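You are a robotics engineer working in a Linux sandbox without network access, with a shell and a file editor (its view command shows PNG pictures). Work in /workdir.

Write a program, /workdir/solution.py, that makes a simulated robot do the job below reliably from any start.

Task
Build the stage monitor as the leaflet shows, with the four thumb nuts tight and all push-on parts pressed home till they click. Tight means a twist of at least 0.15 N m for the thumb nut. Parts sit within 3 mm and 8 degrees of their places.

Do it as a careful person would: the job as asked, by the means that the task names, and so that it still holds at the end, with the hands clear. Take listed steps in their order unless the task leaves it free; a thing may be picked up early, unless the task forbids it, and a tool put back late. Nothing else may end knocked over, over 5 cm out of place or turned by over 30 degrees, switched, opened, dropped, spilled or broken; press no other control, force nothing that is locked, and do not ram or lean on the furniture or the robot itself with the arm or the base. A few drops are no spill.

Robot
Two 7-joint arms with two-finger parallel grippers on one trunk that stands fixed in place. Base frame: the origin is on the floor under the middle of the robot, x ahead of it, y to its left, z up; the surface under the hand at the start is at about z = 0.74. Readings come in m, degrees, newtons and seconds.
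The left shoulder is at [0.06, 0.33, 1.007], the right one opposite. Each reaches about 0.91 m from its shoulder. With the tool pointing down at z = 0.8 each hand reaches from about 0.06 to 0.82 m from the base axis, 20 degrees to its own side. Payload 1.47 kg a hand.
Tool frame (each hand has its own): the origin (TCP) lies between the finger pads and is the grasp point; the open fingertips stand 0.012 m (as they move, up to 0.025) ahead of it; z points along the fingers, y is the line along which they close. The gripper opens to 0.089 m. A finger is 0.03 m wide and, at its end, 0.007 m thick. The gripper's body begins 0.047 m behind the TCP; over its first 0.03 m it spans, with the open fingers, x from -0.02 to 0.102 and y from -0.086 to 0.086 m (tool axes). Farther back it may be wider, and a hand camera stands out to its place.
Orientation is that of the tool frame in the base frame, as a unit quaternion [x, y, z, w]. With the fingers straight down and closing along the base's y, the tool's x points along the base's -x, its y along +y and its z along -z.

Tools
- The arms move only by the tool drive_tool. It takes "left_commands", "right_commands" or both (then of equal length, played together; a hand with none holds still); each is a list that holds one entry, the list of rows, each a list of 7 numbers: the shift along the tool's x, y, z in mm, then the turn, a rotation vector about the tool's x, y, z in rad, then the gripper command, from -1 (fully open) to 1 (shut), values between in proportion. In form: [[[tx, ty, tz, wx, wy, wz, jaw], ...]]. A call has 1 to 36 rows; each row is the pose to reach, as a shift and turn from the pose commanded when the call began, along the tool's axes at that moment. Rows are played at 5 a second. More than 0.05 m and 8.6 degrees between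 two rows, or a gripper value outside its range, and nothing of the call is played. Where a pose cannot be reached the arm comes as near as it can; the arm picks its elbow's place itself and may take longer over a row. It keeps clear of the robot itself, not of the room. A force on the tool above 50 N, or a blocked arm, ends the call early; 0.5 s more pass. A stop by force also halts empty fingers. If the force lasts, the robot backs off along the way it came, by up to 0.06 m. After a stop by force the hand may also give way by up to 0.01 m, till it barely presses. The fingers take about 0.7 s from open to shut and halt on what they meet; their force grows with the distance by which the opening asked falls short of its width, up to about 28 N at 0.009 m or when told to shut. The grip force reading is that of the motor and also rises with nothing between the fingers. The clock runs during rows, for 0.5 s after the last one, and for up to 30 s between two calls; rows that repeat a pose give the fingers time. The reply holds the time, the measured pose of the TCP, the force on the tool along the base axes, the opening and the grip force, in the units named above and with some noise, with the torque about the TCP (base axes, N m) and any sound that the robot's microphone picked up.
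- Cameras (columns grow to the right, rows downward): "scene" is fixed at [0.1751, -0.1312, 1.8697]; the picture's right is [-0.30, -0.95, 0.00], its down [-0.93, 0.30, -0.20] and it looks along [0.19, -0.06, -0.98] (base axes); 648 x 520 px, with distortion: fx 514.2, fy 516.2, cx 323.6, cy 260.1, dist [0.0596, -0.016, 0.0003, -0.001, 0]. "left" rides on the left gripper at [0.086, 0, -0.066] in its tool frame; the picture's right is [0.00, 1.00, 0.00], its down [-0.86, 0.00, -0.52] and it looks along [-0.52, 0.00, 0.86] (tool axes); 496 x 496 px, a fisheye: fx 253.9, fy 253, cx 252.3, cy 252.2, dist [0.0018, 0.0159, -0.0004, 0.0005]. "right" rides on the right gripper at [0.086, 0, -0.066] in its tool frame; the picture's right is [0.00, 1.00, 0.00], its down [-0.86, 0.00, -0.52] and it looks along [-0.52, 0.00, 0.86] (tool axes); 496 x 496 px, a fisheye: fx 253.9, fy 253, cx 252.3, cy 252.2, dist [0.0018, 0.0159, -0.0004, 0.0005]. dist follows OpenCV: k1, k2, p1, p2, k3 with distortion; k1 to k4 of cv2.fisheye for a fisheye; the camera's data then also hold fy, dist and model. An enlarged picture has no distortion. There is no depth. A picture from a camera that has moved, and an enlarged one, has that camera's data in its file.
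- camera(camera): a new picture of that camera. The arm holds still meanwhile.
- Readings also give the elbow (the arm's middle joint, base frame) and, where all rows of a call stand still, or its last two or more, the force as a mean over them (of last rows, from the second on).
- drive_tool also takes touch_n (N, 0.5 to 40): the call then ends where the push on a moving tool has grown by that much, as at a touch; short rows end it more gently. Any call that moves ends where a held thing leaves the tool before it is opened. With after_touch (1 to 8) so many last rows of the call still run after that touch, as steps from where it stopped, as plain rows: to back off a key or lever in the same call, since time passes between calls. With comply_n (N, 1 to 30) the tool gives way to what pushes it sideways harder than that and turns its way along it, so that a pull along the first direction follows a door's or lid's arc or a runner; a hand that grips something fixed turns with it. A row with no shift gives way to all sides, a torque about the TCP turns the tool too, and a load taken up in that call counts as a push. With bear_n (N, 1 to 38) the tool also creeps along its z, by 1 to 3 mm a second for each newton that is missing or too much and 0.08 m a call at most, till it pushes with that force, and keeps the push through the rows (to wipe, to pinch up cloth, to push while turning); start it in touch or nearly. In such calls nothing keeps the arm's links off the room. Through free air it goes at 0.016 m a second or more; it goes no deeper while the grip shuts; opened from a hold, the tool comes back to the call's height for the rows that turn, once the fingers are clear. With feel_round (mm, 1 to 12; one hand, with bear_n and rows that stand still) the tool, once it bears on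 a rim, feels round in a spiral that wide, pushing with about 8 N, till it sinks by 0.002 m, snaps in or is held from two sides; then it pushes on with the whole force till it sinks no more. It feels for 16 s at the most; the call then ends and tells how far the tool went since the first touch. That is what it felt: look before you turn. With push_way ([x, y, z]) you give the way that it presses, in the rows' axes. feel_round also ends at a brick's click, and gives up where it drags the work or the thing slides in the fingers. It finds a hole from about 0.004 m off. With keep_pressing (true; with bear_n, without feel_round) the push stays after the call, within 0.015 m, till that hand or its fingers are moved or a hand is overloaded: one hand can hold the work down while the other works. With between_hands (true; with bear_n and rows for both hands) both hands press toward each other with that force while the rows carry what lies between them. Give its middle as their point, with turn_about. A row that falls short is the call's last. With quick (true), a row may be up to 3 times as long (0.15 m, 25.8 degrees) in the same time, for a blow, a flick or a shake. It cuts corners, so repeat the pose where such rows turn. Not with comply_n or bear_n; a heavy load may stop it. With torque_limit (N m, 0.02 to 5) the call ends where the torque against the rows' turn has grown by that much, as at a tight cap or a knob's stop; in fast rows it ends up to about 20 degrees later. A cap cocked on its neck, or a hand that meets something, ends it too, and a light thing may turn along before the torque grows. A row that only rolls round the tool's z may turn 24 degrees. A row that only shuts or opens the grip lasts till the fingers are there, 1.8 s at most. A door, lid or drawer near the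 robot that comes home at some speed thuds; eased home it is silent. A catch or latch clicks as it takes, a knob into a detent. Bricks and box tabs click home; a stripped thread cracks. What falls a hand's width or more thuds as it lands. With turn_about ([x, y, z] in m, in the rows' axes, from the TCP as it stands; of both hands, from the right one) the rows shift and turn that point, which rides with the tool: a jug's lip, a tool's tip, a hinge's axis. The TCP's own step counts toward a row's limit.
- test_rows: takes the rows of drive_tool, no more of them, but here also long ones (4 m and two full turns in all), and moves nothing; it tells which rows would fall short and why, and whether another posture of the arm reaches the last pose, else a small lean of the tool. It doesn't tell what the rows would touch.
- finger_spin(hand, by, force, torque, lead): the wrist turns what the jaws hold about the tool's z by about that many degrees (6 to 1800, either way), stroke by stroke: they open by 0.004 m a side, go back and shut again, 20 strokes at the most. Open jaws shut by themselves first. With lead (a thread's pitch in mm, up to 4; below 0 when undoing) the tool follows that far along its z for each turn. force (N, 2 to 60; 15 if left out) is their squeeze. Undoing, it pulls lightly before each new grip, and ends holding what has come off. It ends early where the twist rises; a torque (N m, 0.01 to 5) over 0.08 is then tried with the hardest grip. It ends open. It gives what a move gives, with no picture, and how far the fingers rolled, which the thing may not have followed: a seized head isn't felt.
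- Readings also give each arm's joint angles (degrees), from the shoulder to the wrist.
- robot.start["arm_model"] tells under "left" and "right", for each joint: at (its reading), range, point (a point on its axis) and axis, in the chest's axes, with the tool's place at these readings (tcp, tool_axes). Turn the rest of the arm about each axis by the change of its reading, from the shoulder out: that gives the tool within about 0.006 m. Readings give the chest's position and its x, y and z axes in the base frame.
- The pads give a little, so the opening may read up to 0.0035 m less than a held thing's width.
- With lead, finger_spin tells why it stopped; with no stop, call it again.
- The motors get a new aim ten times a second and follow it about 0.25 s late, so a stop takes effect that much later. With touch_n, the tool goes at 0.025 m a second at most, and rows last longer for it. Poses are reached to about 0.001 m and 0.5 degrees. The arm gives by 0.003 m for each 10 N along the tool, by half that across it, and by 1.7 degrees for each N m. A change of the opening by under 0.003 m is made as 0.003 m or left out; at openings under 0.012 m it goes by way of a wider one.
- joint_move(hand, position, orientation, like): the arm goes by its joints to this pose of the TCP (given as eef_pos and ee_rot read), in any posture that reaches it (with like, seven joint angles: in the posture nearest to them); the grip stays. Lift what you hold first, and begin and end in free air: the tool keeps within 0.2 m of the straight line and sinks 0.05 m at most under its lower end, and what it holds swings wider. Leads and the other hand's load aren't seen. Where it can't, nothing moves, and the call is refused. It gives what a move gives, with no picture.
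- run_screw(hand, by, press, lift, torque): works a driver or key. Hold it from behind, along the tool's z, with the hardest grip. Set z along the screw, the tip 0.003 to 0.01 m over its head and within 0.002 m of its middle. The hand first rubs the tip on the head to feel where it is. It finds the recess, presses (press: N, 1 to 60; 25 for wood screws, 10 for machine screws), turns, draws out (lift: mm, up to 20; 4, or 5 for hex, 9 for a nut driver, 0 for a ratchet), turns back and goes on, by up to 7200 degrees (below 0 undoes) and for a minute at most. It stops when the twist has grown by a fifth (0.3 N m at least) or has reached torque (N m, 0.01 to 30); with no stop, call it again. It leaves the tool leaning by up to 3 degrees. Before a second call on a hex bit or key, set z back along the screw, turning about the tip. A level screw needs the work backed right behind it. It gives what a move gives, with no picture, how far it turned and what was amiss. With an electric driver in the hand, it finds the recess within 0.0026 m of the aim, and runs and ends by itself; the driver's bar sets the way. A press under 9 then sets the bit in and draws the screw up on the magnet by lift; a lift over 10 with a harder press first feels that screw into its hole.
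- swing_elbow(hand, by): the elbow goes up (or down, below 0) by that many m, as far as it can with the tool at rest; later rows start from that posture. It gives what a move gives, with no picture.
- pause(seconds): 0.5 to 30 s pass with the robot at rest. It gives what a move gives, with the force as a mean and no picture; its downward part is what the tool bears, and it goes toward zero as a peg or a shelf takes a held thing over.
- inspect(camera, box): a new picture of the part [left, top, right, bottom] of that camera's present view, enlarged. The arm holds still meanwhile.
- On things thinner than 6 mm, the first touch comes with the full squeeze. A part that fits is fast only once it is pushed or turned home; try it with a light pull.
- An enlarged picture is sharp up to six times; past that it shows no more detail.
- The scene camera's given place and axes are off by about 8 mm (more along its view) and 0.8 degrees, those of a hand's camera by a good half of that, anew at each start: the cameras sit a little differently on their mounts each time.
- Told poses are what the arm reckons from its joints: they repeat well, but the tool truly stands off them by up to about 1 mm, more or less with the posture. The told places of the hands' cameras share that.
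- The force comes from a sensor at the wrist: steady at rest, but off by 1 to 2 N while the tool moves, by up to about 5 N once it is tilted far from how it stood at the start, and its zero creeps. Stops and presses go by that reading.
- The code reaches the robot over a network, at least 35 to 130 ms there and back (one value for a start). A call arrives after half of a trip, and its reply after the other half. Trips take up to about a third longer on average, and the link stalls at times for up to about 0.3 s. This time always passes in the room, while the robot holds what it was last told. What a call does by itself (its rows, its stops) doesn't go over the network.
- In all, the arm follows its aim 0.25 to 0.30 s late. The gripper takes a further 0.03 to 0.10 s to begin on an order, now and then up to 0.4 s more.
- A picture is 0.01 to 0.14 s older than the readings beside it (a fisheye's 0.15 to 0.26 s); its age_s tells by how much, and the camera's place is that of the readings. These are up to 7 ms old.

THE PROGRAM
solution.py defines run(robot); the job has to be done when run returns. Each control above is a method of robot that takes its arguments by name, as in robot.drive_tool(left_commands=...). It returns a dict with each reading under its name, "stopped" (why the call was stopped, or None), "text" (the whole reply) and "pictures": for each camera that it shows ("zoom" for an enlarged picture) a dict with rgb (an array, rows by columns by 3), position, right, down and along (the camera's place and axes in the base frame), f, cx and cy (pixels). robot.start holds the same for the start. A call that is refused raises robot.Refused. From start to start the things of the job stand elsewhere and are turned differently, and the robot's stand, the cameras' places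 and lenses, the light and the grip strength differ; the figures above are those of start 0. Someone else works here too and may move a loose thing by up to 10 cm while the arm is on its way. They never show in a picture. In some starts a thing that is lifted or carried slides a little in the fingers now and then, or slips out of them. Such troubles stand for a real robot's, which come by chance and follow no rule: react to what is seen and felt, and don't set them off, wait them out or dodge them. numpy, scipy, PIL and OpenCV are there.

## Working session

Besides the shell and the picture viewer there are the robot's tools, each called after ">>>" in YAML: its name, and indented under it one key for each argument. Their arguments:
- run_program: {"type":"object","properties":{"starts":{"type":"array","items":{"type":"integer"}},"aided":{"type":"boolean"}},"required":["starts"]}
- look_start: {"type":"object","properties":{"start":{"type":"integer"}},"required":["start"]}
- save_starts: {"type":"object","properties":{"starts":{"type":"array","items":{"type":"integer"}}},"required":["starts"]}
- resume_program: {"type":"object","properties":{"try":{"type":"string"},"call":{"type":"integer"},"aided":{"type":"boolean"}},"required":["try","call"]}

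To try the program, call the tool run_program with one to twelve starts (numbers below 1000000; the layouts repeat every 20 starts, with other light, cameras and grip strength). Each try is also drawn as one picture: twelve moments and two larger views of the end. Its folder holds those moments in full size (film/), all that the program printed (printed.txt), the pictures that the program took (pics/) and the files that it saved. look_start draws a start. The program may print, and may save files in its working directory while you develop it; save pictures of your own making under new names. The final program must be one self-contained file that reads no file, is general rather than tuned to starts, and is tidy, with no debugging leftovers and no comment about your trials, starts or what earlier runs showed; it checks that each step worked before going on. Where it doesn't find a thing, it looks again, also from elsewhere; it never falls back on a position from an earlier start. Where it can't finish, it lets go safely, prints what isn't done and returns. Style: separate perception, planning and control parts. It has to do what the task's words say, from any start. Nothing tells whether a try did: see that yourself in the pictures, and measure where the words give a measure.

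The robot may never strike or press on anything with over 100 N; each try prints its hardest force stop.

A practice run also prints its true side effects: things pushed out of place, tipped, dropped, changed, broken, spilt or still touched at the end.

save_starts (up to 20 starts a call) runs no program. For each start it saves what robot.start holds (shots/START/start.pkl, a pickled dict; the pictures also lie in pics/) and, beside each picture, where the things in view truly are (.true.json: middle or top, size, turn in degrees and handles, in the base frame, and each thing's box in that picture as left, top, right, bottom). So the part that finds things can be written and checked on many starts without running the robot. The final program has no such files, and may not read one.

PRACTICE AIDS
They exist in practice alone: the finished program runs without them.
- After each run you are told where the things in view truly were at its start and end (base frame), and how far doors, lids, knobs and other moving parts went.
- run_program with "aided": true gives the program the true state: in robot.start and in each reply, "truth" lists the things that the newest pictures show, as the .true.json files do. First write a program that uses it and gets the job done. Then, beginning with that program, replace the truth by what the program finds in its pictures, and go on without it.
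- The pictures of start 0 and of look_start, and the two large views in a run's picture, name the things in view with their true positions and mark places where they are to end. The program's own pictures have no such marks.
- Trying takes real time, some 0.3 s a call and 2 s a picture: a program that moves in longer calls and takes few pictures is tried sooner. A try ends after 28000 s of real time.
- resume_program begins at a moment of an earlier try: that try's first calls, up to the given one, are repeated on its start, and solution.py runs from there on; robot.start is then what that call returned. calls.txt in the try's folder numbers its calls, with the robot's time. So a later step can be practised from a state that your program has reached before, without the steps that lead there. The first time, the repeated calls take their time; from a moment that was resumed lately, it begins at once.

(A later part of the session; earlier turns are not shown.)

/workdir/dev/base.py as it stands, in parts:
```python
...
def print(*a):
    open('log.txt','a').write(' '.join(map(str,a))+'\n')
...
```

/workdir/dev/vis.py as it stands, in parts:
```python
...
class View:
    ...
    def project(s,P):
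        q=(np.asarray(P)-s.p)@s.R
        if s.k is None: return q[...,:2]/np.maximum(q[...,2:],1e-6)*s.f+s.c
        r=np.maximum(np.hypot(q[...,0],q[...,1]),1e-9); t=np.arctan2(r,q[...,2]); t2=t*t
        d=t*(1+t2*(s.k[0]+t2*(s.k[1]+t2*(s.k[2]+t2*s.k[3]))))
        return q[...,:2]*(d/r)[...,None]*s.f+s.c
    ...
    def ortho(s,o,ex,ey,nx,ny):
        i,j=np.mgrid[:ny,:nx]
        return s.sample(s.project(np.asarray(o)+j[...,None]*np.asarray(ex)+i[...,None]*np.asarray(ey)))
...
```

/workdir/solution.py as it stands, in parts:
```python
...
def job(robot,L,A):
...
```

View /tmp/m.png

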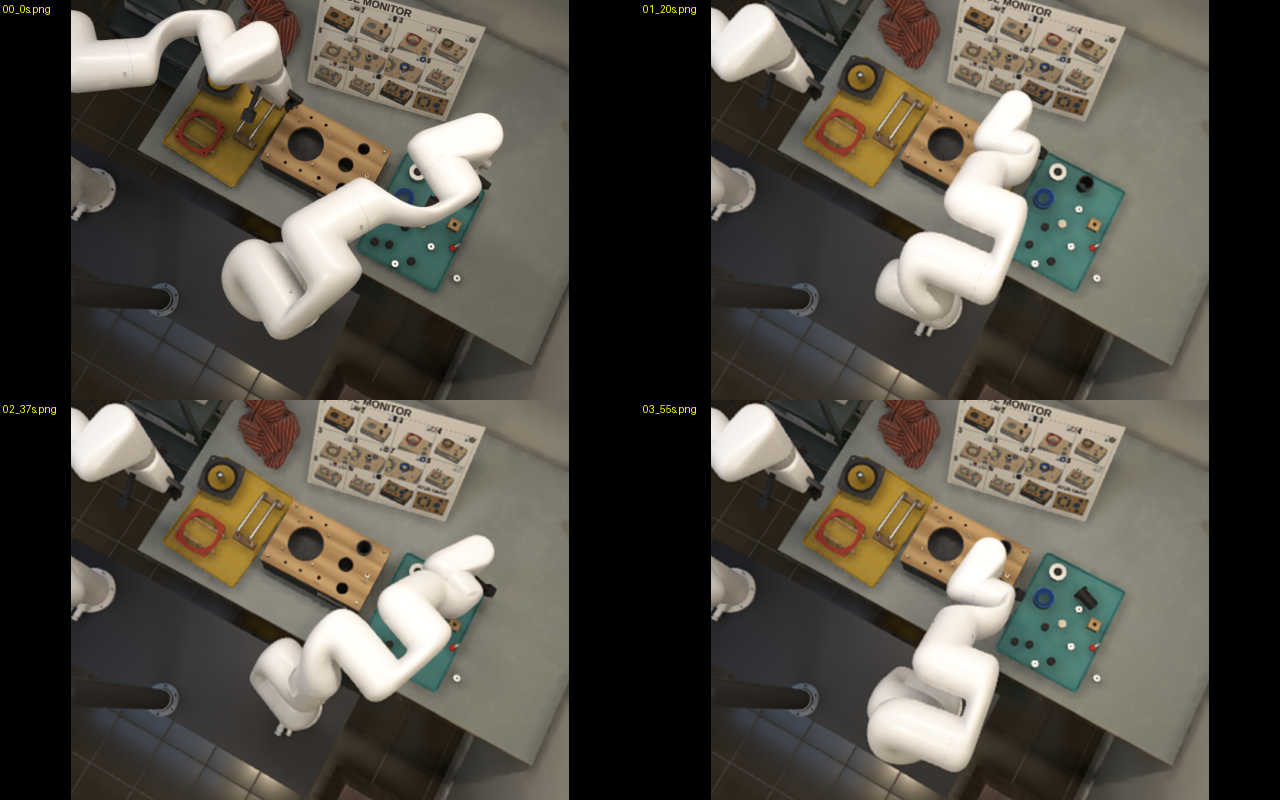

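```bash
cd /workdir; df -h . | tail -1; du -sh runs; python3 - <<'E'
import pickle,json,numpy as np
for s in range(20):
    d=pickle.load(open(f'shots/{s}/start.pkl','rb'))
    print(s,d['left_eef_pos'],d['right_eef_pos'],d['chest position'],[len(json.load(open(f'shots/{s}/pics/000_{c}.true.json'))['things']) for c in ('scene','left','right')])
print(d['arm_model']['right']['range'],d['arm_model']['left']['range'])
print(d.keys(), d['pictures']['right'].keys())
print(set(t['name'] for s in range(20) for c in ('scene','left','right') for t in json.load(open(f'shots/{s}/pics/000_{c}.true.json'))['things']))
E
cat runs/009_start12/pics/090_zoom.json; cat runs/009_start12/pics/089_right.json; head -22 runs/009_start12/calls.txt | cut -c1-150
```

```text
/dev/vda        252G  1.8G   80G   3% /
264M	runs
0 [0.4634, -0.0111, 1.0453] [0.3556, -0.5333, 1.1258] [0.0, -0.0001, 1.007] [16, 16, 16]
1 [0.4623, -0.0213, 1.074] [0.4101, -0.4282, 1.0813] [-0.0002, -0.0001, 1.0071] [16, 16, 16]
2 [0.3864, -0.0634, 1.1215] [0.3844, -0.5127, 1.1143] [-0.0, -0.0002, 1.0068] [16, 16, 16]
3 [0.3905, -0.0308, 1.0648] [0.3925, -0.5067, 1.0435] [-0.0, -0.0001, 1.0069] [16, 16, 16]
4 [0.3914, -0.0161, 1.1059] [0.3591, -0.5306, 1.1063] [-0.0002, 0.0003, 1.007] [16, 16, 16]
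5 [0.3902, -0.0326, 1.0568] [0.1867, -0.71, 1.0894] [0.0001, 0.0001, 1.0072] [16, 16, 16]
6 [0.4561, -0.0746, 1.0378] [0.3548, -0.5499, 1.0314] [0.0, -0.0001, 1.0069] [16, 16, 16]
7 [0.4621, -0.0239, 1.0387] [0.3767, -0.5272, 1.1282] [0.0001, -0.0, 1.007] [16, 16, 16]
8 [0.4612, -0.0402, 0.9982] [0.4523, -0.4791, 1.0917] [0.0001, 0.0001, 1.0068] [16, 16, 16]
9 [0.4943, -0.0159, 1.0538] [0.3167, -0.4612, 1.0595] [-0.0001, -0.0001, 1.0071] [16, 16, 16]
10 [0.4629, -0.0069, 1.0768] [0.4025, -0.498, 1.095] [0.0002, 0.0, 1.0071] [16, 16, 16]
11 [0.4623, -0.0219, 1.0997] [0.1868, -0.7099, 1.0311] [0.0001, 0.0001, 1.007] [16, 16, 16]
12 [0.461, -0.0429, 0.9984] [0.4522, -0.4857, 1.0862] [0.0, 0.0002, 1.007] [16, 16, 16]
13 [0.462, -0.0236, 1.0624] [0.1861, -0.7102, 1.0538] [0.0001, 0.0, 1.007] [16, 16, 16]
14 [0.455, -0.0834, 1.0364] [0.187, -0.7106, 1.0962] [0.0001, -0.0002, 1.0069] [16, 16, 16]
15 [0.4623, -0.0264, 1.072] [0.1868, -0.7101, 1.1134] [0.0, -0.0001, 1.0069] [16, 16, 16]
16 [0.4598, -0.0519, 0.9988] [0.4009, -0.4998, 1.0355] [0.0, -0.0, 1.0071] [16, 16, 16]
17 [0.4547, -0.0853, 1.0255] [0.4508, -0.4747, 1.0644] [-0.0, -0.0, 1.0069] [16, 16, 16]
18 [0.462, -0.0316, 0.9981] [0.3726, -0.5175, 1.1099] [0.0, 0.0, 1.0069] [16, 16, 16]
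19 [0.462, -0.029, 1.0519] [0.34, -0.4937, 1.1277] [0.0, 0.0, 1.0071] [16, 16, 16]
[[-175.0, 175.0], [-116.0, 118.0], [-175.0, 175.0], [-3.0, 181.0], [-175.0, 175.0], [-95.0, 178.0], [-175.0, 175.0]] [[-175.0, 175.0], [-116.0, 118.0], [-175.0, 175.0], [-3.0, 181.0], [-175.0, 175.0], [-95.0, 178.0], [-175.0, 175.0]]
dict_keys(['stopped', 'text', 't', 'left_eef_pos', 'left_ee_rot', 'left_contact_force', 'left_ft_torque', 'left_finger_gap', 'left_finger_force', 'left_joint angles', 'left_elbow', 'right_eef_pos', 'right_ee_rot', 'right_contact_force', 'right_ft_torque', 'right_finger_gap', 'right_finger_force', 'right_joint angles', 'right_elbow', 'chest position', 'chest axes', 'pictures', 'arm_model']) dict_keys(['position', 'right', 'down', 'along', 'f', 'cx', 'cy', 'fy', 'dist', 'model', 'age_s', 'rgb'])
{'guard bar', 'woofer gasket', 'dome tweeter', 'tweeter horn', 'port tube', 'rubber bumper', 'yellow-cone woofer', 'thumb nut'}
{"position": [0.2971, -0.5639, 1.0091], "right": [0.5216, 0.8531, 0.0006], "down": [0.4769, -0.2922, 0.8289], "along": [0.7074, -0.4321, -0.5593], "f": 898.1, "cx": 253.2, "cy": 1.6, "age_s": 0.218}{"position": [0.2971, -0.5639, 1.0091], "right": [0.5217, 0.8531, 0.0004], "down": [0.4771, -0.2922, 0.8288], "along": [0.7072, -0.4322, -0.5595], "f": 253.9, "cx": 252.3, "cy": 252.2, "fy": 253.0, "dist": [0.0018, 0.0159, -0.0004, 0.0005], "model": "fisheye", "age_s": 0.221}1 2.5 s joint_move
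2 3.9 s drive_tool
3 6.4 s joint_move
4 7.7 s drive_tool
5 9.5 s drive_tool
6 10.7 s drive_tool
7 12.3 s drive_tool
8 14.6 s joint_move
9 16.4 s drive_tool
10 19.8 s drive_tool
11 21.4 s drive_tool
12 23.2 s drive_tool
13 25.4 s drive_tool
14 27.8 s drive_tool
15 29.0 s drive_tool
16 30.2 s drive_tool
17 31.2 s drive_tool
18 33.4 s joint_move
19 35.3 s drive_tool
20 37.1 s drive_tool
21 38.6 s drive_tool
22 40.2 s drive_tool
```

```bash
mkdir -p /workdir/src && cd /workdir && cat > src/a_geometry.py <<'E'
"""Builds the stage monitor of the leaflet with a two-armed robot.

Sections: geometry, the things of the job, perception, planning, control, the job.
Lengths are in metres and angles in degrees unless a name or a factor says otherwise.
"""
import itertools
from dataclasses import dataclass, field

import cv2
import numpy as np
from scipy import ndimage
from scipy.spatial.transform import Rotation

# ======================================================================================
# Geometry
# ======================================================================================

MM = 1e-3
UP = np.array([0.0, 0.0, 1.0])


def unit(vectors):
    vectors = np.asarray(vectors, float)
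    return vectors / np.maximum(np.linalg.norm(vectors, axis=-1, keepdims=True), 1e-12)


def turn(rotvec):
    """Rotation matrix of a rotation vector in radians."""
    return cv2.Rodrigues(np.asarray(rotvec, float))[0]


def turn_z(angle):
    return turn(UP * np.radians(angle))


def turn_onto(a, b):
    """The shortest rotation that takes the direction a to the direction b."""
    axis = np.cross(a, b)
    if np.linalg.norm(axis) < 1e-9:
        axis = np.cross(a, np.roll(a, 1) + [0.3, -0.2, 0.1])
    return turn(unit(axis) * np.radians(angle_between(a, b)))


def angle_between(a, b):
    return np.degrees(np.arccos(np.clip(unit(a) @ unit(b), -1, 1)))


def bearing(vector):
    return np.degrees(np.arctan2(vector[1], vector[0]))


def wrap(angle):
    return (angle + 180) % 360 - 180


def facing(heading, tilt=0.0, roll=0.0):
    """Tool axes with the fingers down and the camera's side toward the heading.

    A positive tilt raises the camera's side; roll leans the tool along its closing line.
    """
    down = turn_z(heading) @ np.diag([1.0, -1.0, -1.0])
    return down @ Rotation.from_euler("yx", [tilt, roll], degrees=True).as_matrix()


class Pose:
    """A place and axes; calling it maps points from its own frame to the outer one."""

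    def __init__(self, p=(0, 0, 0), R=np.eye(3)):
        self.p, self.R = np.array(p, float), np.array(R, float)

    def __call__(self, points):
        return np.asarray(points) @ self.R.T + self.p

    def __matmul__(self, other):
        return Pose(self(other.p), self.R @ other.R)

    def local(self, points):
        return (np.asarray(points) - self.p) @ self.R

    def inverse(self):
        return Pose(-self.p @ self.R, self.R.T)

    def shifted(self, shift):
        return Pose(self.p + shift, self.R)

    def at_height(self, z):
        return Pose([self.p[0], self.p[1], z], self.R)

    def nudged(self, twist):
        """Shifted by twist[:3] and turned by twist[3:], both along its own axes."""
        return self @ Pose(twist[:3], turn(twist[3:6]))

    @property
    def axis(self):
        return self.R[:, 2]

    @property
    def heading(self):
        return bearing(self.R[:, 0])


E
cat > src/d_kin.py <<'E'
class Kinematics:
    """The joint chain of one arm, to foresee which poses it reaches and in what posture."""

    def __init__(self, start, side):
        model = start["arm_model"][side]
        chest = Pose(start["chest position"], np.transpose(start["chest axes"]))
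        self.mirror = 1 if side == "right" else -1
        self.rest, self.limits = np.array(model["at"]), np.array(model["range"])
        self.points, self.axes = chest(model["point"]), unit(model["axis"]) @ chest.R.T
        axes = Rotation.from_matrix(np.transpose(model["tool_axes"])).as_matrix()
        self.tool = chest @ Pose(model["tcp"], axes)

    def forward(self, joints):
        """The tool's pose, and a point and the direction of each joint's axis."""
        link, points, axes = Pose(), [], []
        for point, axis, angle in zip(self.points, self.axes, np.radians(joints - self.rest)):
            points.append(link(point))
            axes.append(link.R @ axis)
            R = turn(axis * angle)
            link = link @ Pose(point - R @ point, R)
        return link @ self.tool, np.array(points), np.array(axes)

    def solve(self, pose, swivel):
        """Joint angles for the pose with the upper arm rolled by the swivel, or None."""
        azimuth = bearing(pose((0, 0, -0.2)) - self.points[0])
        joints = np.array([self.mirror * azimuth - swivel, 0, swivel, 110, 0, 70,
                           wrap(self.mirror * (azimuth - pose.heading))], float)
        free = [0, 1, 3, 4, 5, 6]
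        for _ in range(40):
            tool, points, axes = self.forward(joints)
            twist = Rotation.from_matrix(pose.R @ tool.R.T).as_rotvec()
            error = np.r_[pose.p - tool.p, 0.3 * twist]
            if np.linalg.norm(error) < 1e-4:
                return wrap(joints)
            J = np.r_[np.cross(axes, tool.p - points).T, 0.3 * axes.T][:, free]
            step = np.degrees(J.T @ np.linalg.solve(J @ J.T + 1e-4 * np.eye(6), error))
            joints[free] += step * min(1, 25 / abs(step).max())
        return None

    def margin(self, joints):
        """How far the joint nearest to its limit is from it."""
        return np.minimum(joints - self.limits[:, 0], self.limits[:, 1] - joints).min()

    def posture(self, pose):
        """The posture with the elbow most nearly upright that reaches the pose, or None."""
        for swivel in (0, -15, 15, -30, 30, -45, 45):
            joints = self.solve(pose, swivel)
            if joints is not None and self.margin(joints) > 8:
                return joints
        return None


E
cat > dev/wrap.py <<'E'


# ---------------------------------------------------------------- dev logging
import pickle as _pk, time as _tm, traceback as _tb
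class Logged:
    def __init__(s,r):
        s._r=r;s.start=r.start;s.Refused=r.Refused;s.n=0;s.t=r.start['t'];s.log=[('start',{},s.strip(r.start))];s.f=open('log.txt','w');s.w0=_tm.time();s.notes=[]
        Logged.me=s
    def strip(s,r):
        o={k:v for k,v in r.items() if k!='pictures'}
        o['pictures']={c:{k:v for k,v in p.items() if k!='rgb'} for c,p in r.get('pictures',{}).items()}
        return o
    def say(s,*a): s.f.write('# '+' '.join(map(str,a))+'\n');s.f.flush()
    def note(s,tag,**kw): s.notes.append((s.n,tag,kw))
    def save(s):
        _pk.dump((s.log,s.notes),open('log.pkl','wb'));s.say('wall %.0f sim %.0f calls %d'%(_tm.time()-s.w0,s.t,s.n))
    def __getattr__(s,k):
        def f(**kw):
            try: r=getattr(s._r,k)(**kw)
            except s.Refused as e:
                s.say('REFUSED',k,str(e)[:300]);raise
            s.n+=1;s.t=r.get('t',s.t);s.log.append((k,kw,s.strip(r)))
            if k not in('camera','inspect'):
                h=kw.get('hand') or ('left' if 'left_commands' in kw else 'right')
                ex=[l[:200] for l in r['text'].split('\n') if not l.startswith(('left_','right_','chest','t:','stops so far','stopped in row','truth')) and 'joints allow' not in l]
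                st=r['stopped'];st='' if not st else 'TOUCH' if 'changed' in st else st[:110]
                R=Rotation.from_quat(r[h+'_ee_rot']).as_matrix() if h+'_ee_rot' in r else None
                if R is not None: s.f.write('%d %.0f %s %s p %s h%.0f t%.0f F %s gap %.1f %s %s %s\n'%(s.n,s.t,h[0],k[:5],np.round(np.array(r[h+'_eef_pos'])*1e3,1).tolist(),bearing(R[:,0]),angle_between(R[:,2],-UP),np.round(r[h+'_contact_force']).astype(int).tolist(),r[h+'_finger_gap']*1e3,{a:b for a,b in kw.items() if a not in('hand','position','orientation','like','left_commands','right_commands')} or '',st,ex or ''));s.f.flush()
            return r
        return f
def say(*a): Logged.me.say(*a)
def note(tag,**kw): Logged.me.note(tag,**kw)
_inner=run
_print=print
def print(*a):
    say('>>',*a)
def run(robot):
    robot=Logged(robot)
    try: _inner(robot)
    except Exception:
        say(_tb.format_exc());_print(_tb.format_exc())
    finally: robot.save()
E
cat > dev/exp_collect.py <<'E'
def find_cab(v):
    res=.003;o=np.array([.15,-.7,.84])
    im=v.ortho(o,[res,0,0],[0,res,0],260,300)
    w=(im[...,0]-im[...,2])/(im.sum(-1)+60)
    w=np.clip(w,0,.15)
    best=(-9,)
    g=(np.mgrid[:131,:131][::-1].transpose(1,2,0)-65)*res*1e3
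    for yaw in range(-180,180,3):
        q=g@turn_z(yaw)[:2,:2]
        t=(abs(q[...,0])<95)&(abs(q[...,1])<150);m=(abs(q[...,0])<115)&(abs(q[...,1])<170)
        for x,y,r in [(0,62,49),(0,-60,20),(62,-82,16),(-62,-82,16)]: t&=np.hypot(q[...,0]-x,q[...,1]-y)>r
        t=(t-t[m].mean())*m
        s=cv2.matchTemplate(w,t.astype(np.float32),cv2.TM_CCORR)/(t*t).sum()
        _,mx,_,at=cv2.minMaxLoc(s)
        if mx>best[0]: best=(mx,yaw,o[:2]+(np.array(at)+65)*res)
    return best
def run(robot):
    K={s:Kinematics(robot.start,s) for s in('left','right')}
    def jm(side,pose):
        q=K[side].posture(pose)
        if q is None: say('no posture',pose.p,pose.heading);return
        robot.joint_move(hand=side,position=pose.p.tolist(),orientation=Rotation.from_matrix(pose.R).as_quat().tolist(),like=q.tolist())
    def shot(side,tag,still=True):
        if still: robot.pause(seconds=.5)
        p=robot.camera(camera=side)['pictures'][side];note(tag,side=side);return View(p)
    def tiles(side,v,c,n,size,z,tag):
        for i in range(n[0]):
            for j in range(n[1]):
                m=np.r_[c+(np.array([i,j])-(np.array(n)-1)/2)*size,z]
                uv=v.project(m+np.array([[1,1,0],[1,-1,0],[-1,1,0],[-1,-1,0]])*size/2)
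                h=np.ptp(uv,axis=0).max()/2+3;cc=np.clip((uv.max(0)+uv.min(0))/2,h,496-h)
                robot.inspect(camera=side,box=[int(x) for x in(*(cc-h),*(cc+h))]);note(tag,side=side)
    jm('left',Pose([.32,.15,1.05],facing(180)))
    jm('right',Pose([.5,-.25,1.1],facing(180)))
    v=shot('right','overview');sc,yaw,c=find_cab(v);say('cab',sc,yaw,c);note('cab',c=c,yaw=yaw)
    def calib(side):
        for h,z in((180,1.05),(-90,.97),(0,1.05),(90,.97),(90,1.05),(0,.97),(-90,1.05),(180,.97)):
            R=facing(h);jm(side,Pose(np.r_[c,z]-R[:,0]*.02,R));v=shot(side,'calib');tiles(side,v,c,(1,2),.17,.84,'calibz')
    calib('right')
    m=c+[0,-.37]
    for h in(180,-90,0):
        R=facing(h);jm('right',Pose(np.r_[m,1.05]-R[:,0]*.02,R));v=shot('right','survey');tiles('right',v,m,(3,3),.17,.75,'surveyz')
    jm('right',Pose([.32,c[1]-.42,1.05],facing(180)))
    calib('left')
    m=c+[-.02,.3]
    for h in(180,-90):
        R=facing(h);jm('left',Pose(np.r_[m,1.05]-R[:,0]*.02,R));v=shot('left','survey');tiles('left',v,m,(2,2),.2,.75,'surveyz')
E
cat > dev/build.sh <<'E'
#!/bin/bash
# usage: build.sh [extra files...]  -> solution.py with dev logging
cd /workdir; cat src/*.py "$@" dev/wrap.py > solution.py; cat src/*.py > dev/sol.py; python3 -c "import ast;ast.parse(open('solution.py').read())"
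E
chmod +x dev/build.sh; dev/build.sh dev/vis.py dev/exp_collect.py
```

```text
(no output)
```

>>> run_program:
  starts: [0,1,2,3]
  aided: true

```text
start 0: the program ran to its end; ended at 98 s after 133 calls; force stops 0; side effects: none; picture: runs/010_start0/film.png
truly, at the start (base frame, m): woofer gasket middle [0.36, 0.139, 0.755], turned -88.0 degrees; yellow-cone woofer middle [0.542, 0.184, 0.782], turned 74.0 degrees; dome tweeter middle [0.537, -0.445, 0.763], turned -90.0 degrees; port tube middle [0.561, -0.535, 0.764], turned -94.0 degrees; port tube middle [0.546, -0.609, 0.764], turned 167.0 degrees; thumb nut middle [0.416, -0.473, 0.751], turned -49.0 degrees; thumb nut middle [0.297, -0.553, 0.751], turned -41.0 degrees; thumb nut middle [0.372, -0.562, 0.751], turned 29.0 degrees; thumb nut middle [0.495, -0.547, 0.751], turned -12.0 degrees; tweeter horn middle [0.39, -0.67, 0.752], turned -9.0 degrees; guard bar middle [0.435, 0.063, 0.751], turned 113.0 degrees; guard bar middle [0.485, 0.002, 0.771], turned -88.0 degrees; rubber bumper middle [0.31, -0.43, 0.753], turned -90.0 degrees; rubber bumper middle [0.31, -0.486, 0.753], turned -90.0 degrees; rubber bumper middle [0.425, -0.563, 0.753], turned 146.0 degrees; rubber bumper middle [0.28, -0.621, 0.753], turned -123.0 degrees
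truly, at the end (base frame, m): woofer gasket middle [0.36, 0.139, 0.755], turned -88.0 degrees; yellow-cone woofer middle [0.542, 0.184, 0.782], turned 74.0 degrees; dome tweeter middle [0.537, -0.445, 0.763], turned -90.0 degrees; port tube middle [0.561, -0.535, 0.764], turned -94.0 degrees; port tube middle [0.546, -0.609, 0.764], turned 167.0 degrees; thumb nut middle [0.416, -0.473, 0.751], turned -49.0 degrees; thumb nut middle [0.297, -0.553, 0.751], turned -41.0 degrees; thumb nut middle [0.372, -0.562, 0.751], turned 29.0 degrees; thumb nut middle [0.495, -0.547, 0.751], turned -12.0 degrees; tweeter horn middle [0.39, -0.67, 0.752], turned -9.0 degrees; guard bar middle [0.435, 0.063, 0.751], turned 113.0 degrees; guard bar middle [0.485, 0.002, 0.771], turned -88.0 degrees; rubber bumper middle [0.31, -0.43, 0.753], turned -90.0 degrees; rubber bumper middle [0.31, -0.486, 0.753], turned -90.0 degrees; rubber bumper middle [0.425, -0.563, 0.753], turned 146.0 degrees; rubber bumper middle [0.28, -0.621, 0.753], turned -123.0 degrees

start 1: the program ran to its end; ended at 95 s after 127 calls; force stops 0; side effects: none; picture: runs/010_start1/film.png
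truly, at the start (base frame, m): woofer gasket middle [0.472, 0.137, 0.755], turned -90.0 degrees; yellow-cone woofer middle [0.643, 0.121, 0.782], turned 86.0 degrees; dome tweeter middle [0.637, -0.445, 0.763], turned -90.0 degrees; port tube middle [0.644, -0.549, 0.764], turned -155.0 degrees; port tube middle [0.637, -0.6, 0.774], turned -90.0 degrees; thumb nut middle [0.48, -0.43, 0.751], turned -90.0 degrees; thumb nut middle [0.421, -0.532, 0.751], turned -10.0 degrees; thumb nut middle [0.471, -0.587, 0.751], turned -19.0 degrees; thumb nut middle [0.586, -0.618, 0.751], turned 67.0 degrees; tweeter horn middle [0.56, -0.457, 0.757], turned 31.0 degrees; guard bar middle [0.593, 0.039, 0.771], turned -90.0 degrees; guard bar middle [0.593, -0.003, 0.771], turned -90.0 degrees; rubber bumper middle [0.383, -0.444, 0.753], turned -2.0 degrees; rubber bumper middle [0.438, -0.463, 0.753], turned -178.0 degrees; rubber bumper middle [0.382, -0.554, 0.753], turned -39.0 degrees; rubber bumper middle [0.457, -0.529, 0.753], turned 1.0 degrees
truly, at the end (base frame, m): woofer gasket middle [0.472, 0.137, 0.755], turned -90.0 degrees; yellow-cone woofer middle [0.643, 0.121, 0.782], turned 86.0 degrees; dome tweeter middle [0.637, -0.445, 0.763], turned -90.0 degrees; port tube middle [0.644, -0.549, 0.764], turned -155.0 degrees; port tube middle [0.637, -0.6, 0.774], turned -90.0 degrees; thumb nut middle [0.48, -0.43, 0.751], turned -90.0 degrees; thumb nut middle [0.421, -0.532, 0.751], turned -10.0 degrees; thumb nut middle [0.471, -0.587, 0.751], turned -19.0 degrees; thumb nut middle [0.586, -0.618, 0.751], turned 67.0 degrees; tweeter horn middle [0.56, -0.457, 0.757], turned 31.0 degrees; guard bar middle [0.593, 0.039, 0.771], turned -90.0 degrees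; guard bar middle [0.593, -0.003, 0.771], turned -90.0 degrees; rubber bumper middle [0.383, -0.444, 0.753], turned -2.0 degrees; rubber bumper middle [0.438, -0.463, 0.753], turned -178.0 degrees; rubber bumper middle [0.382, -0.554, 0.753], turned -39.0 degrees; rubber bumper middle [0.457, -0.529, 0.753], turned 1.0 degrees

start 2: the program ran to its end; ended at 100 s after 133 calls; force stops 0; side effects: none; picture: runs/010_start2/film.png
truly, at the start (base frame, m): woofer gasket middle [0.344, 0.143, 0.755], turned -89.0 degrees; yellow-cone woofer middle [0.496, 0.145, 0.782], turned -89.0 degrees; dome tweeter middle [0.537, -0.445, 0.763], turned -90.0 degrees; port tube middle [0.482, -0.487, 0.763], turned -33.0 degrees; port tube middle [0.537, -0.6, 0.774], turned -90.0 degrees; thumb nut middle [0.38, -0.43, 0.751], turned -90.0 degrees; thumb nut middle [0.312, -0.532, 0.751], turned 14.0 degrees; thumb nut middle [0.416, -0.625, 0.751], turned 155.0 degrees; thumb nut middle [0.44, -0.519, 0.751], turned -137.0 degrees; tweeter horn middle [0.455, -0.445, 0.757], turned -90.0 degrees; guard bar middle [0.507, 0.237, 0.752], turned 91.0 degrees; guard bar middle [0.466, 0.004, 0.771], turned -89.0 degrees; rubber bumper middle [0.322, -0.443, 0.753], turned -134.0 degrees; rubber bumper middle [0.31, -0.486, 0.753], turned -90.0 degrees; rubber bumper middle [0.449, -0.566, 0.753], turned 157.0 degrees; rubber bumper middle [0.487, -0.612, 0.753], turned -119.0 degrees
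truly, at the end (base frame, m): woofer gasket middle [0.344, 0.143, 0.755], turned -89.0 degrees; yellow-cone woofer middle [0.496, 0.145, 0.782], turned -89.0 degrees; dome tweeter middle [0.537, -0.445, 0.763], turned -90.0 degrees; port tube middle [0.482, -0.487, 0.763], turned -33.0 degrees; port tube middle [0.537, -0.6, 0.774], turned -90.0 degrees; thumb nut middle [0.38, -0.43, 0.751], turned -90.0 degrees; thumb nut middle [0.312, -0.532, 0.751], turned 14.0 degrees; thumb nut middle [0.416, -0.625, 0.751], turned 155.0 degrees; thumb nut middle [0.44, -0.519, 0.751], turned -137.0 degrees; tweeter horn middle [0.455, -0.445, 0.757], turned -90.0 degrees; guard bar middle [0.507, 0.237, 0.752], turned 91.0 degrees; guard bar middle [0.466, 0.004, 0.771], turned -89.0 degrees; rubber bumper middle [0.322, -0.443, 0.753], turned -134.0 degrees; rubber bumper middle [0.31, -0.486, 0.753], turned -90.0 degrees; rubber bumper middle [0.449, -0.566, 0.753], turned 157.0 degrees; rubber bumper middle [0.487, -0.612, 0.753], turned -119.0 degrees

start 3: the program ran to its end; ended at 90 s after 129 calls; force stops 0; side effects: none; picture: runs/010_start3/film.png
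truly, at the start (base frame, m): woofer gasket middle [0.41, 0.152, 0.755], turned -94.0 degrees; yellow-cone woofer middle [0.561, 0.142, 0.782], turned -94.0 degrees; dome tweeter middle [0.587, -0.445, 0.763], turned -90.0 degrees; port tube middle [0.603, -0.529, 0.764], turned 153.0 degrees; port tube middle [0.587, -0.6, 0.774], turned -90.0 degrees; thumb nut middle [0.43, -0.43, 0.751], turned -90.0 degrees; thumb nut middle [0.43, -0.486, 0.751], turned -90.0 degrees; thumb nut middle [0.457, -0.551, 0.751], turned 100.0 degrees; thumb nut middle [0.43, -0.598, 0.751], turned -90.0 degrees; tweeter horn middle [0.482, -0.456, 0.757], turned -91.0 degrees; guard bar middle [0.524, 0.046, 0.771], turned -94.0 degrees; guard bar middle [0.522, 0.004, 0.771], turned -94.0 degrees; rubber bumper middle [0.456, -0.667, 0.748], turned -13.0 degrees; rubber bumper middle [0.375, -0.472, 0.753], turned -40.0 degrees; rubber bumper middle [0.402, -0.547, 0.753], turned 4.0 degrees; rubber bumper middle [0.357, -0.566, 0.753], turned 10.0 degrees
truly, at the end (base frame, m): woofer gasket middle [0.41, 0.152, 0.755], turned -94.0 degrees; yellow-cone woofer middle [0.561, 0.142, 0.782], turned -94.0 degrees; dome tweeter middle [0.587, -0.445, 0.763], turned -90.0 degrees; port tube middle [0.603, -0.529, 0.764], turned 153.0 degrees; port tube middle [0.587, -0.6, 0.774], turned -90.0 degrees; thumb nut middle [0.43, -0.43, 0.751], turned -90.0 degrees; thumb nut middle [0.43, -0.486, 0.751], turned -90.0 degrees; thumb nut middle [0.457, -0.551, 0.751], turned 100.0 degrees; thumb nut middle [0.43, -0.598, 0.751], turned -90.0 degrees; tweeter horn middle [0.482, -0.456, 0.757], turned -91.0 degrees; guard bar middle [0.524, 0.046, 0.771], turned -94.0 degrees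; guard bar middle [0.522, 0.004, 0.771], turned -94.0 degrees; rubber bumper middle [0.456, -0.667, 0.748], turned -13.0 degrees; rubber bumper middle [0.375, -0.472, 0.753], turned -40.0 degrees; rubber bumper middle [0.402, -0.547, 0.753], turned 4.0 degrees; rubber bumper middle [0.357, -0.566, 0.753], turned 10.0 degrees
```

```bash
cd /workdir; ls runs; tail -qn1 runs/01*/log.txt; grep -h "^#" runs/01*/log.txt; stat -c '%n %w %y' runs/01*/log.txt
```

```text
002_start5
003_start5
004_start12
005_start12
006_start12
007_start12
008_start12
009_start12
010_start0
010_start1
010_start2
010_start3
# wall 107 sim 98 calls 133
# wall 107 sim 94 calls 127
# wall 105 sim 99 calls 133
# wall 100 sim 90 calls 129
# cab 0.10418636224107826 0 [ 0.441 -0.205]
# no posture [ 0.461 -0.205  1.05 ] 180.0
# no posture [ 0.441 -0.225  1.05 ] 90.0
# wall 107 sim 98 calls 133
# cab 0.09665160103084533 0 [ 0.534 -0.202]
# no posture [ 0.554 -0.202  1.05 ] 180.0
# no posture [ 0.534 -0.182  0.97 ] -90.0
# no posture [ 0.514 -0.202  1.05 ] 0.0
# no posture [ 0.534 -0.222  0.97 ] 90.0
# no posture [ 0.534 -0.222  1.05 ] 90.0
# no posture [ 0.514 -0.202  0.97 ] 0.0
# no posture [ 0.534 -0.182  1.05 ] -90.0
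# no posture [ 0.554 -0.202  0.97 ] 180.0
# wall 107 sim 94 calls 127
# cab 0.09639570457072723 0 [ 0.435 -0.214]
# no posture [ 0.455 -0.214  1.05 ] 180.0
# no posture [ 0.435 -0.234  1.05 ] 90.0
# wall 105 sim 99 calls 133
# cab 0.09472679702451703 0 [ 0.486 -0.208]
# no posture [ 0.506 -0.208  1.05 ] 180.0
# no posture [ 0.466 -0.208  1.05 ] 0.0
# no posture [ 0.486 -0.228  0.97 ] 90.0
# no posture [ 0.486 -0.228  1.05 ] 90.0
# no posture [ 0.486 -0.188  1.05 ] -90.0
# no posture [ 0.506 -0.208  0.97 ] 180.0
# wall 100 sim 90 calls 129
runs/010_start0/log.txt 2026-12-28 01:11:19.748931492 +0000 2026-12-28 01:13:06.943982898 +0000
runs/010_start1/log.txt 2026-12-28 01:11:19.228931470 +0000 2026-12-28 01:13:06.158317026 +0000
runs/010_start2/log.txt 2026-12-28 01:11:19.808931495 +0000 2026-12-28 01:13:04.796935923 +0000
runs/010_start3/log.txt 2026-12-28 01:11:19.528931483 +0000 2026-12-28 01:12:59.634315729 +0000
```

```bash
cd /workdir; cat runs/010_start1/log.txt | cut -c1-110 | grep -v pause | tail -22; python3 - <<'E'
import sys,pickle,time;sys.path.insert(0,'dev')
from sol import *
np.set_printoptions(suppress=True,precision=3,linewidth=150)
st=pickle.load(open('shots/1/start.pkl','rb'))
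K=Kinematics(st,'left')
print(K.points,K.tool.p)
for p in ([.534,-.182,.97],[.5,-.15,.97],[.5,-.15,.9],[.6,-.2,.9],[.64,.12,1.0],[.64,.12,1.05]):
  t=time.time();print(p,K.solve(Pose(p,facing(-90)),0),time.time()-t)
K=Kinematics(st,'right')
for p in ([.68,-.4,1.],[.68,-.4,.96],[.66,-.7,1.],[.66,-.7,.96],[.66,-.74,.9],[.68,-.1,.96],[.3,-.4,1.0],[.25,-.4,.8]):
  print(p,K.solve(Pose(p,facing(-90)),0))
E
```

```text
10 20 r joint p [534.4, -182.2, 969.8] h-90 t0 F [0, 0, 0] gap 88.7   
15 24 r joint p [513.3, -202.0, 1050.1] h-0 t0 F [0, 0, 0] gap 88.7   
20 28 r joint p [533.9, -222.3, 969.7] h90 t0 F [0, 0, 0] gap 88.7   
25 31 r joint p [533.5, -222.3, 1050.5] h90 t0 F [0, 0, 0] gap 88.7   
30 35 r joint p [513.6, -202.6, 969.6] h-0 t0 F [0, 0, 0] gap 88.7   
35 40 r joint p [534.5, -181.9, 1050.6] h-90 t0 F [0, 0, 0] gap 88.7   
40 47 r joint p [553.9, -201.9, 970.2] h-180 t0 F [0, 0, 0] gap 88.7   
45 56 r joint p [553.7, -572.3, 1049.6] h180 t0 F [0, 0, 0] gap 88.7   
57 61 r joint p [534.2, -552.0, 1050.5] h-90 t0 F [0, 0, 0] gap 88.7   
69 67 r joint p [514.0, -572.0, 1049.7] h-0 t0 F [0, 0, 0] gap 88.7   
81 73 r joint p [320.4, -621.7, 1049.7] h180 t0 F [0, 0, 0] gap 88.7   
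# no posture [ 0.554 -0.202  1.05 ] 180.0
# no posture [ 0.534 -0.182  0.97 ] -90.0
# no posture [ 0.514 -0.202  1.05 ] 0.0
# no posture [ 0.534 -0.222  0.97 ] 90.0
# no posture [ 0.534 -0.222  1.05 ] 90.0
# no posture [ 0.514 -0.202  0.97 ] 0.0
# no posture [ 0.534 -0.182  1.05 ] -90.0
# no posture [ 0.554 -0.202  0.97 ] 180.0
114 88 l joint p [534.0, 98.1, 1049.5] h-180 t0 F [0, 0, 0] gap 88.7   
121 93 l joint p [513.8, 118.0, 1049.8] h-90 t0 F [0, 0, 0] gap 88.7   
# wall 107 sim 94 calls 127
[[ 0.06   0.33   1.007]
 [ 0.06   0.33   1.007]
 [ 0.108  0.297  1.294]
 [ 0.146  0.263  1.284]
 [ 0.406  0.03   1.321]
 [ 0.406  0.03   1.321]
 [ 0.462 -0.022  1.224]] [ 0.462 -0.022  1.074]
[0.534, -0.182, 0.97] None 0.011522531509399414
[0.5, -0.15, 0.97] [ 47.488  38.761   0.     61.683  -0.002  79.552 -42.547] 0.001531362533569336
[0.5, -0.15, 0.9] [ 47.488  39.812   0.     71.408  -0.001  68.777 -42.548] 0.0017299652099609375
[0.6, -0.2, 0.9] None 0.011917352676391602
[0.64, 0.12, 1.0] [ 19.911  29.511   0.     71.515  -0.002  78.967 -70.125] 0.0012347698211669922
[0.64, 0.12, 1.05] [ 19.911  31.066   0.     60.876  -0.002  88.054 -70.124] 0.0015680789947509766
[0.68, -0.4, 1.0] [-6.463 31.331  0.    68.683 -0.003 79.978 83.566]
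[0.68, -0.4, 0.96] [-6.463 31.404  0.    75.105 -0.003 73.48  83.566]
[0.66, -0.7, 1.0] None
[0.66, -0.7, 0.96] None
[0.66, -0.74, 0.9] None
[0.68, -0.1, 0.96] [ 20.331  41.838   0.     58.228  -0.003  79.926 110.359]
[0.3, -0.4, 1.0] [-16.272 -46.687   0.    149.345   0.001  77.335  73.755]
[0.25, -0.4, 0.8] [ -20.231  -40.168    0.    -178.707   -0.      38.868   69.797]
```

```bash
cd /workdir; python3 - <<'E'
s=open('dev/exp_collect.py').read()
s=s.replace("""    def jm(side,pose):
        q=K[side].posture(pose)
""","""    def jm(side,pose):
        q=K[side].posture(pose)
        pivot=pose.at_height(.8).p;ax=np.cross(unit((pivot-K[side].points[0])*[1,1,0]),UP);p0=pose
        for lean in (8,16,24,32,40):
            if q is not None: break
            R=turn(ax*np.radians(lean));pose=Pose(pivot+R@(p0.p-pivot),R@p0.R);q=K[side].posture(pose)
""")
s=s.replace("for h,z in((180,1.05),(-90,.97),(0,1.05),(90,.97),(90,1.05),(0,.97),(-90,1.05),(180,.97)):","for h,z in((180,1.05),(-90,.98),(0,1.05),(90,.98),(45,1.0),(-135,1.0)):")
open('dev/exp_collect.py','w').write(s)
E
dev/build.sh dev/vis.py dev/exp_collect.py; rm -rf runs/010_*
```

```text
(no output)
```

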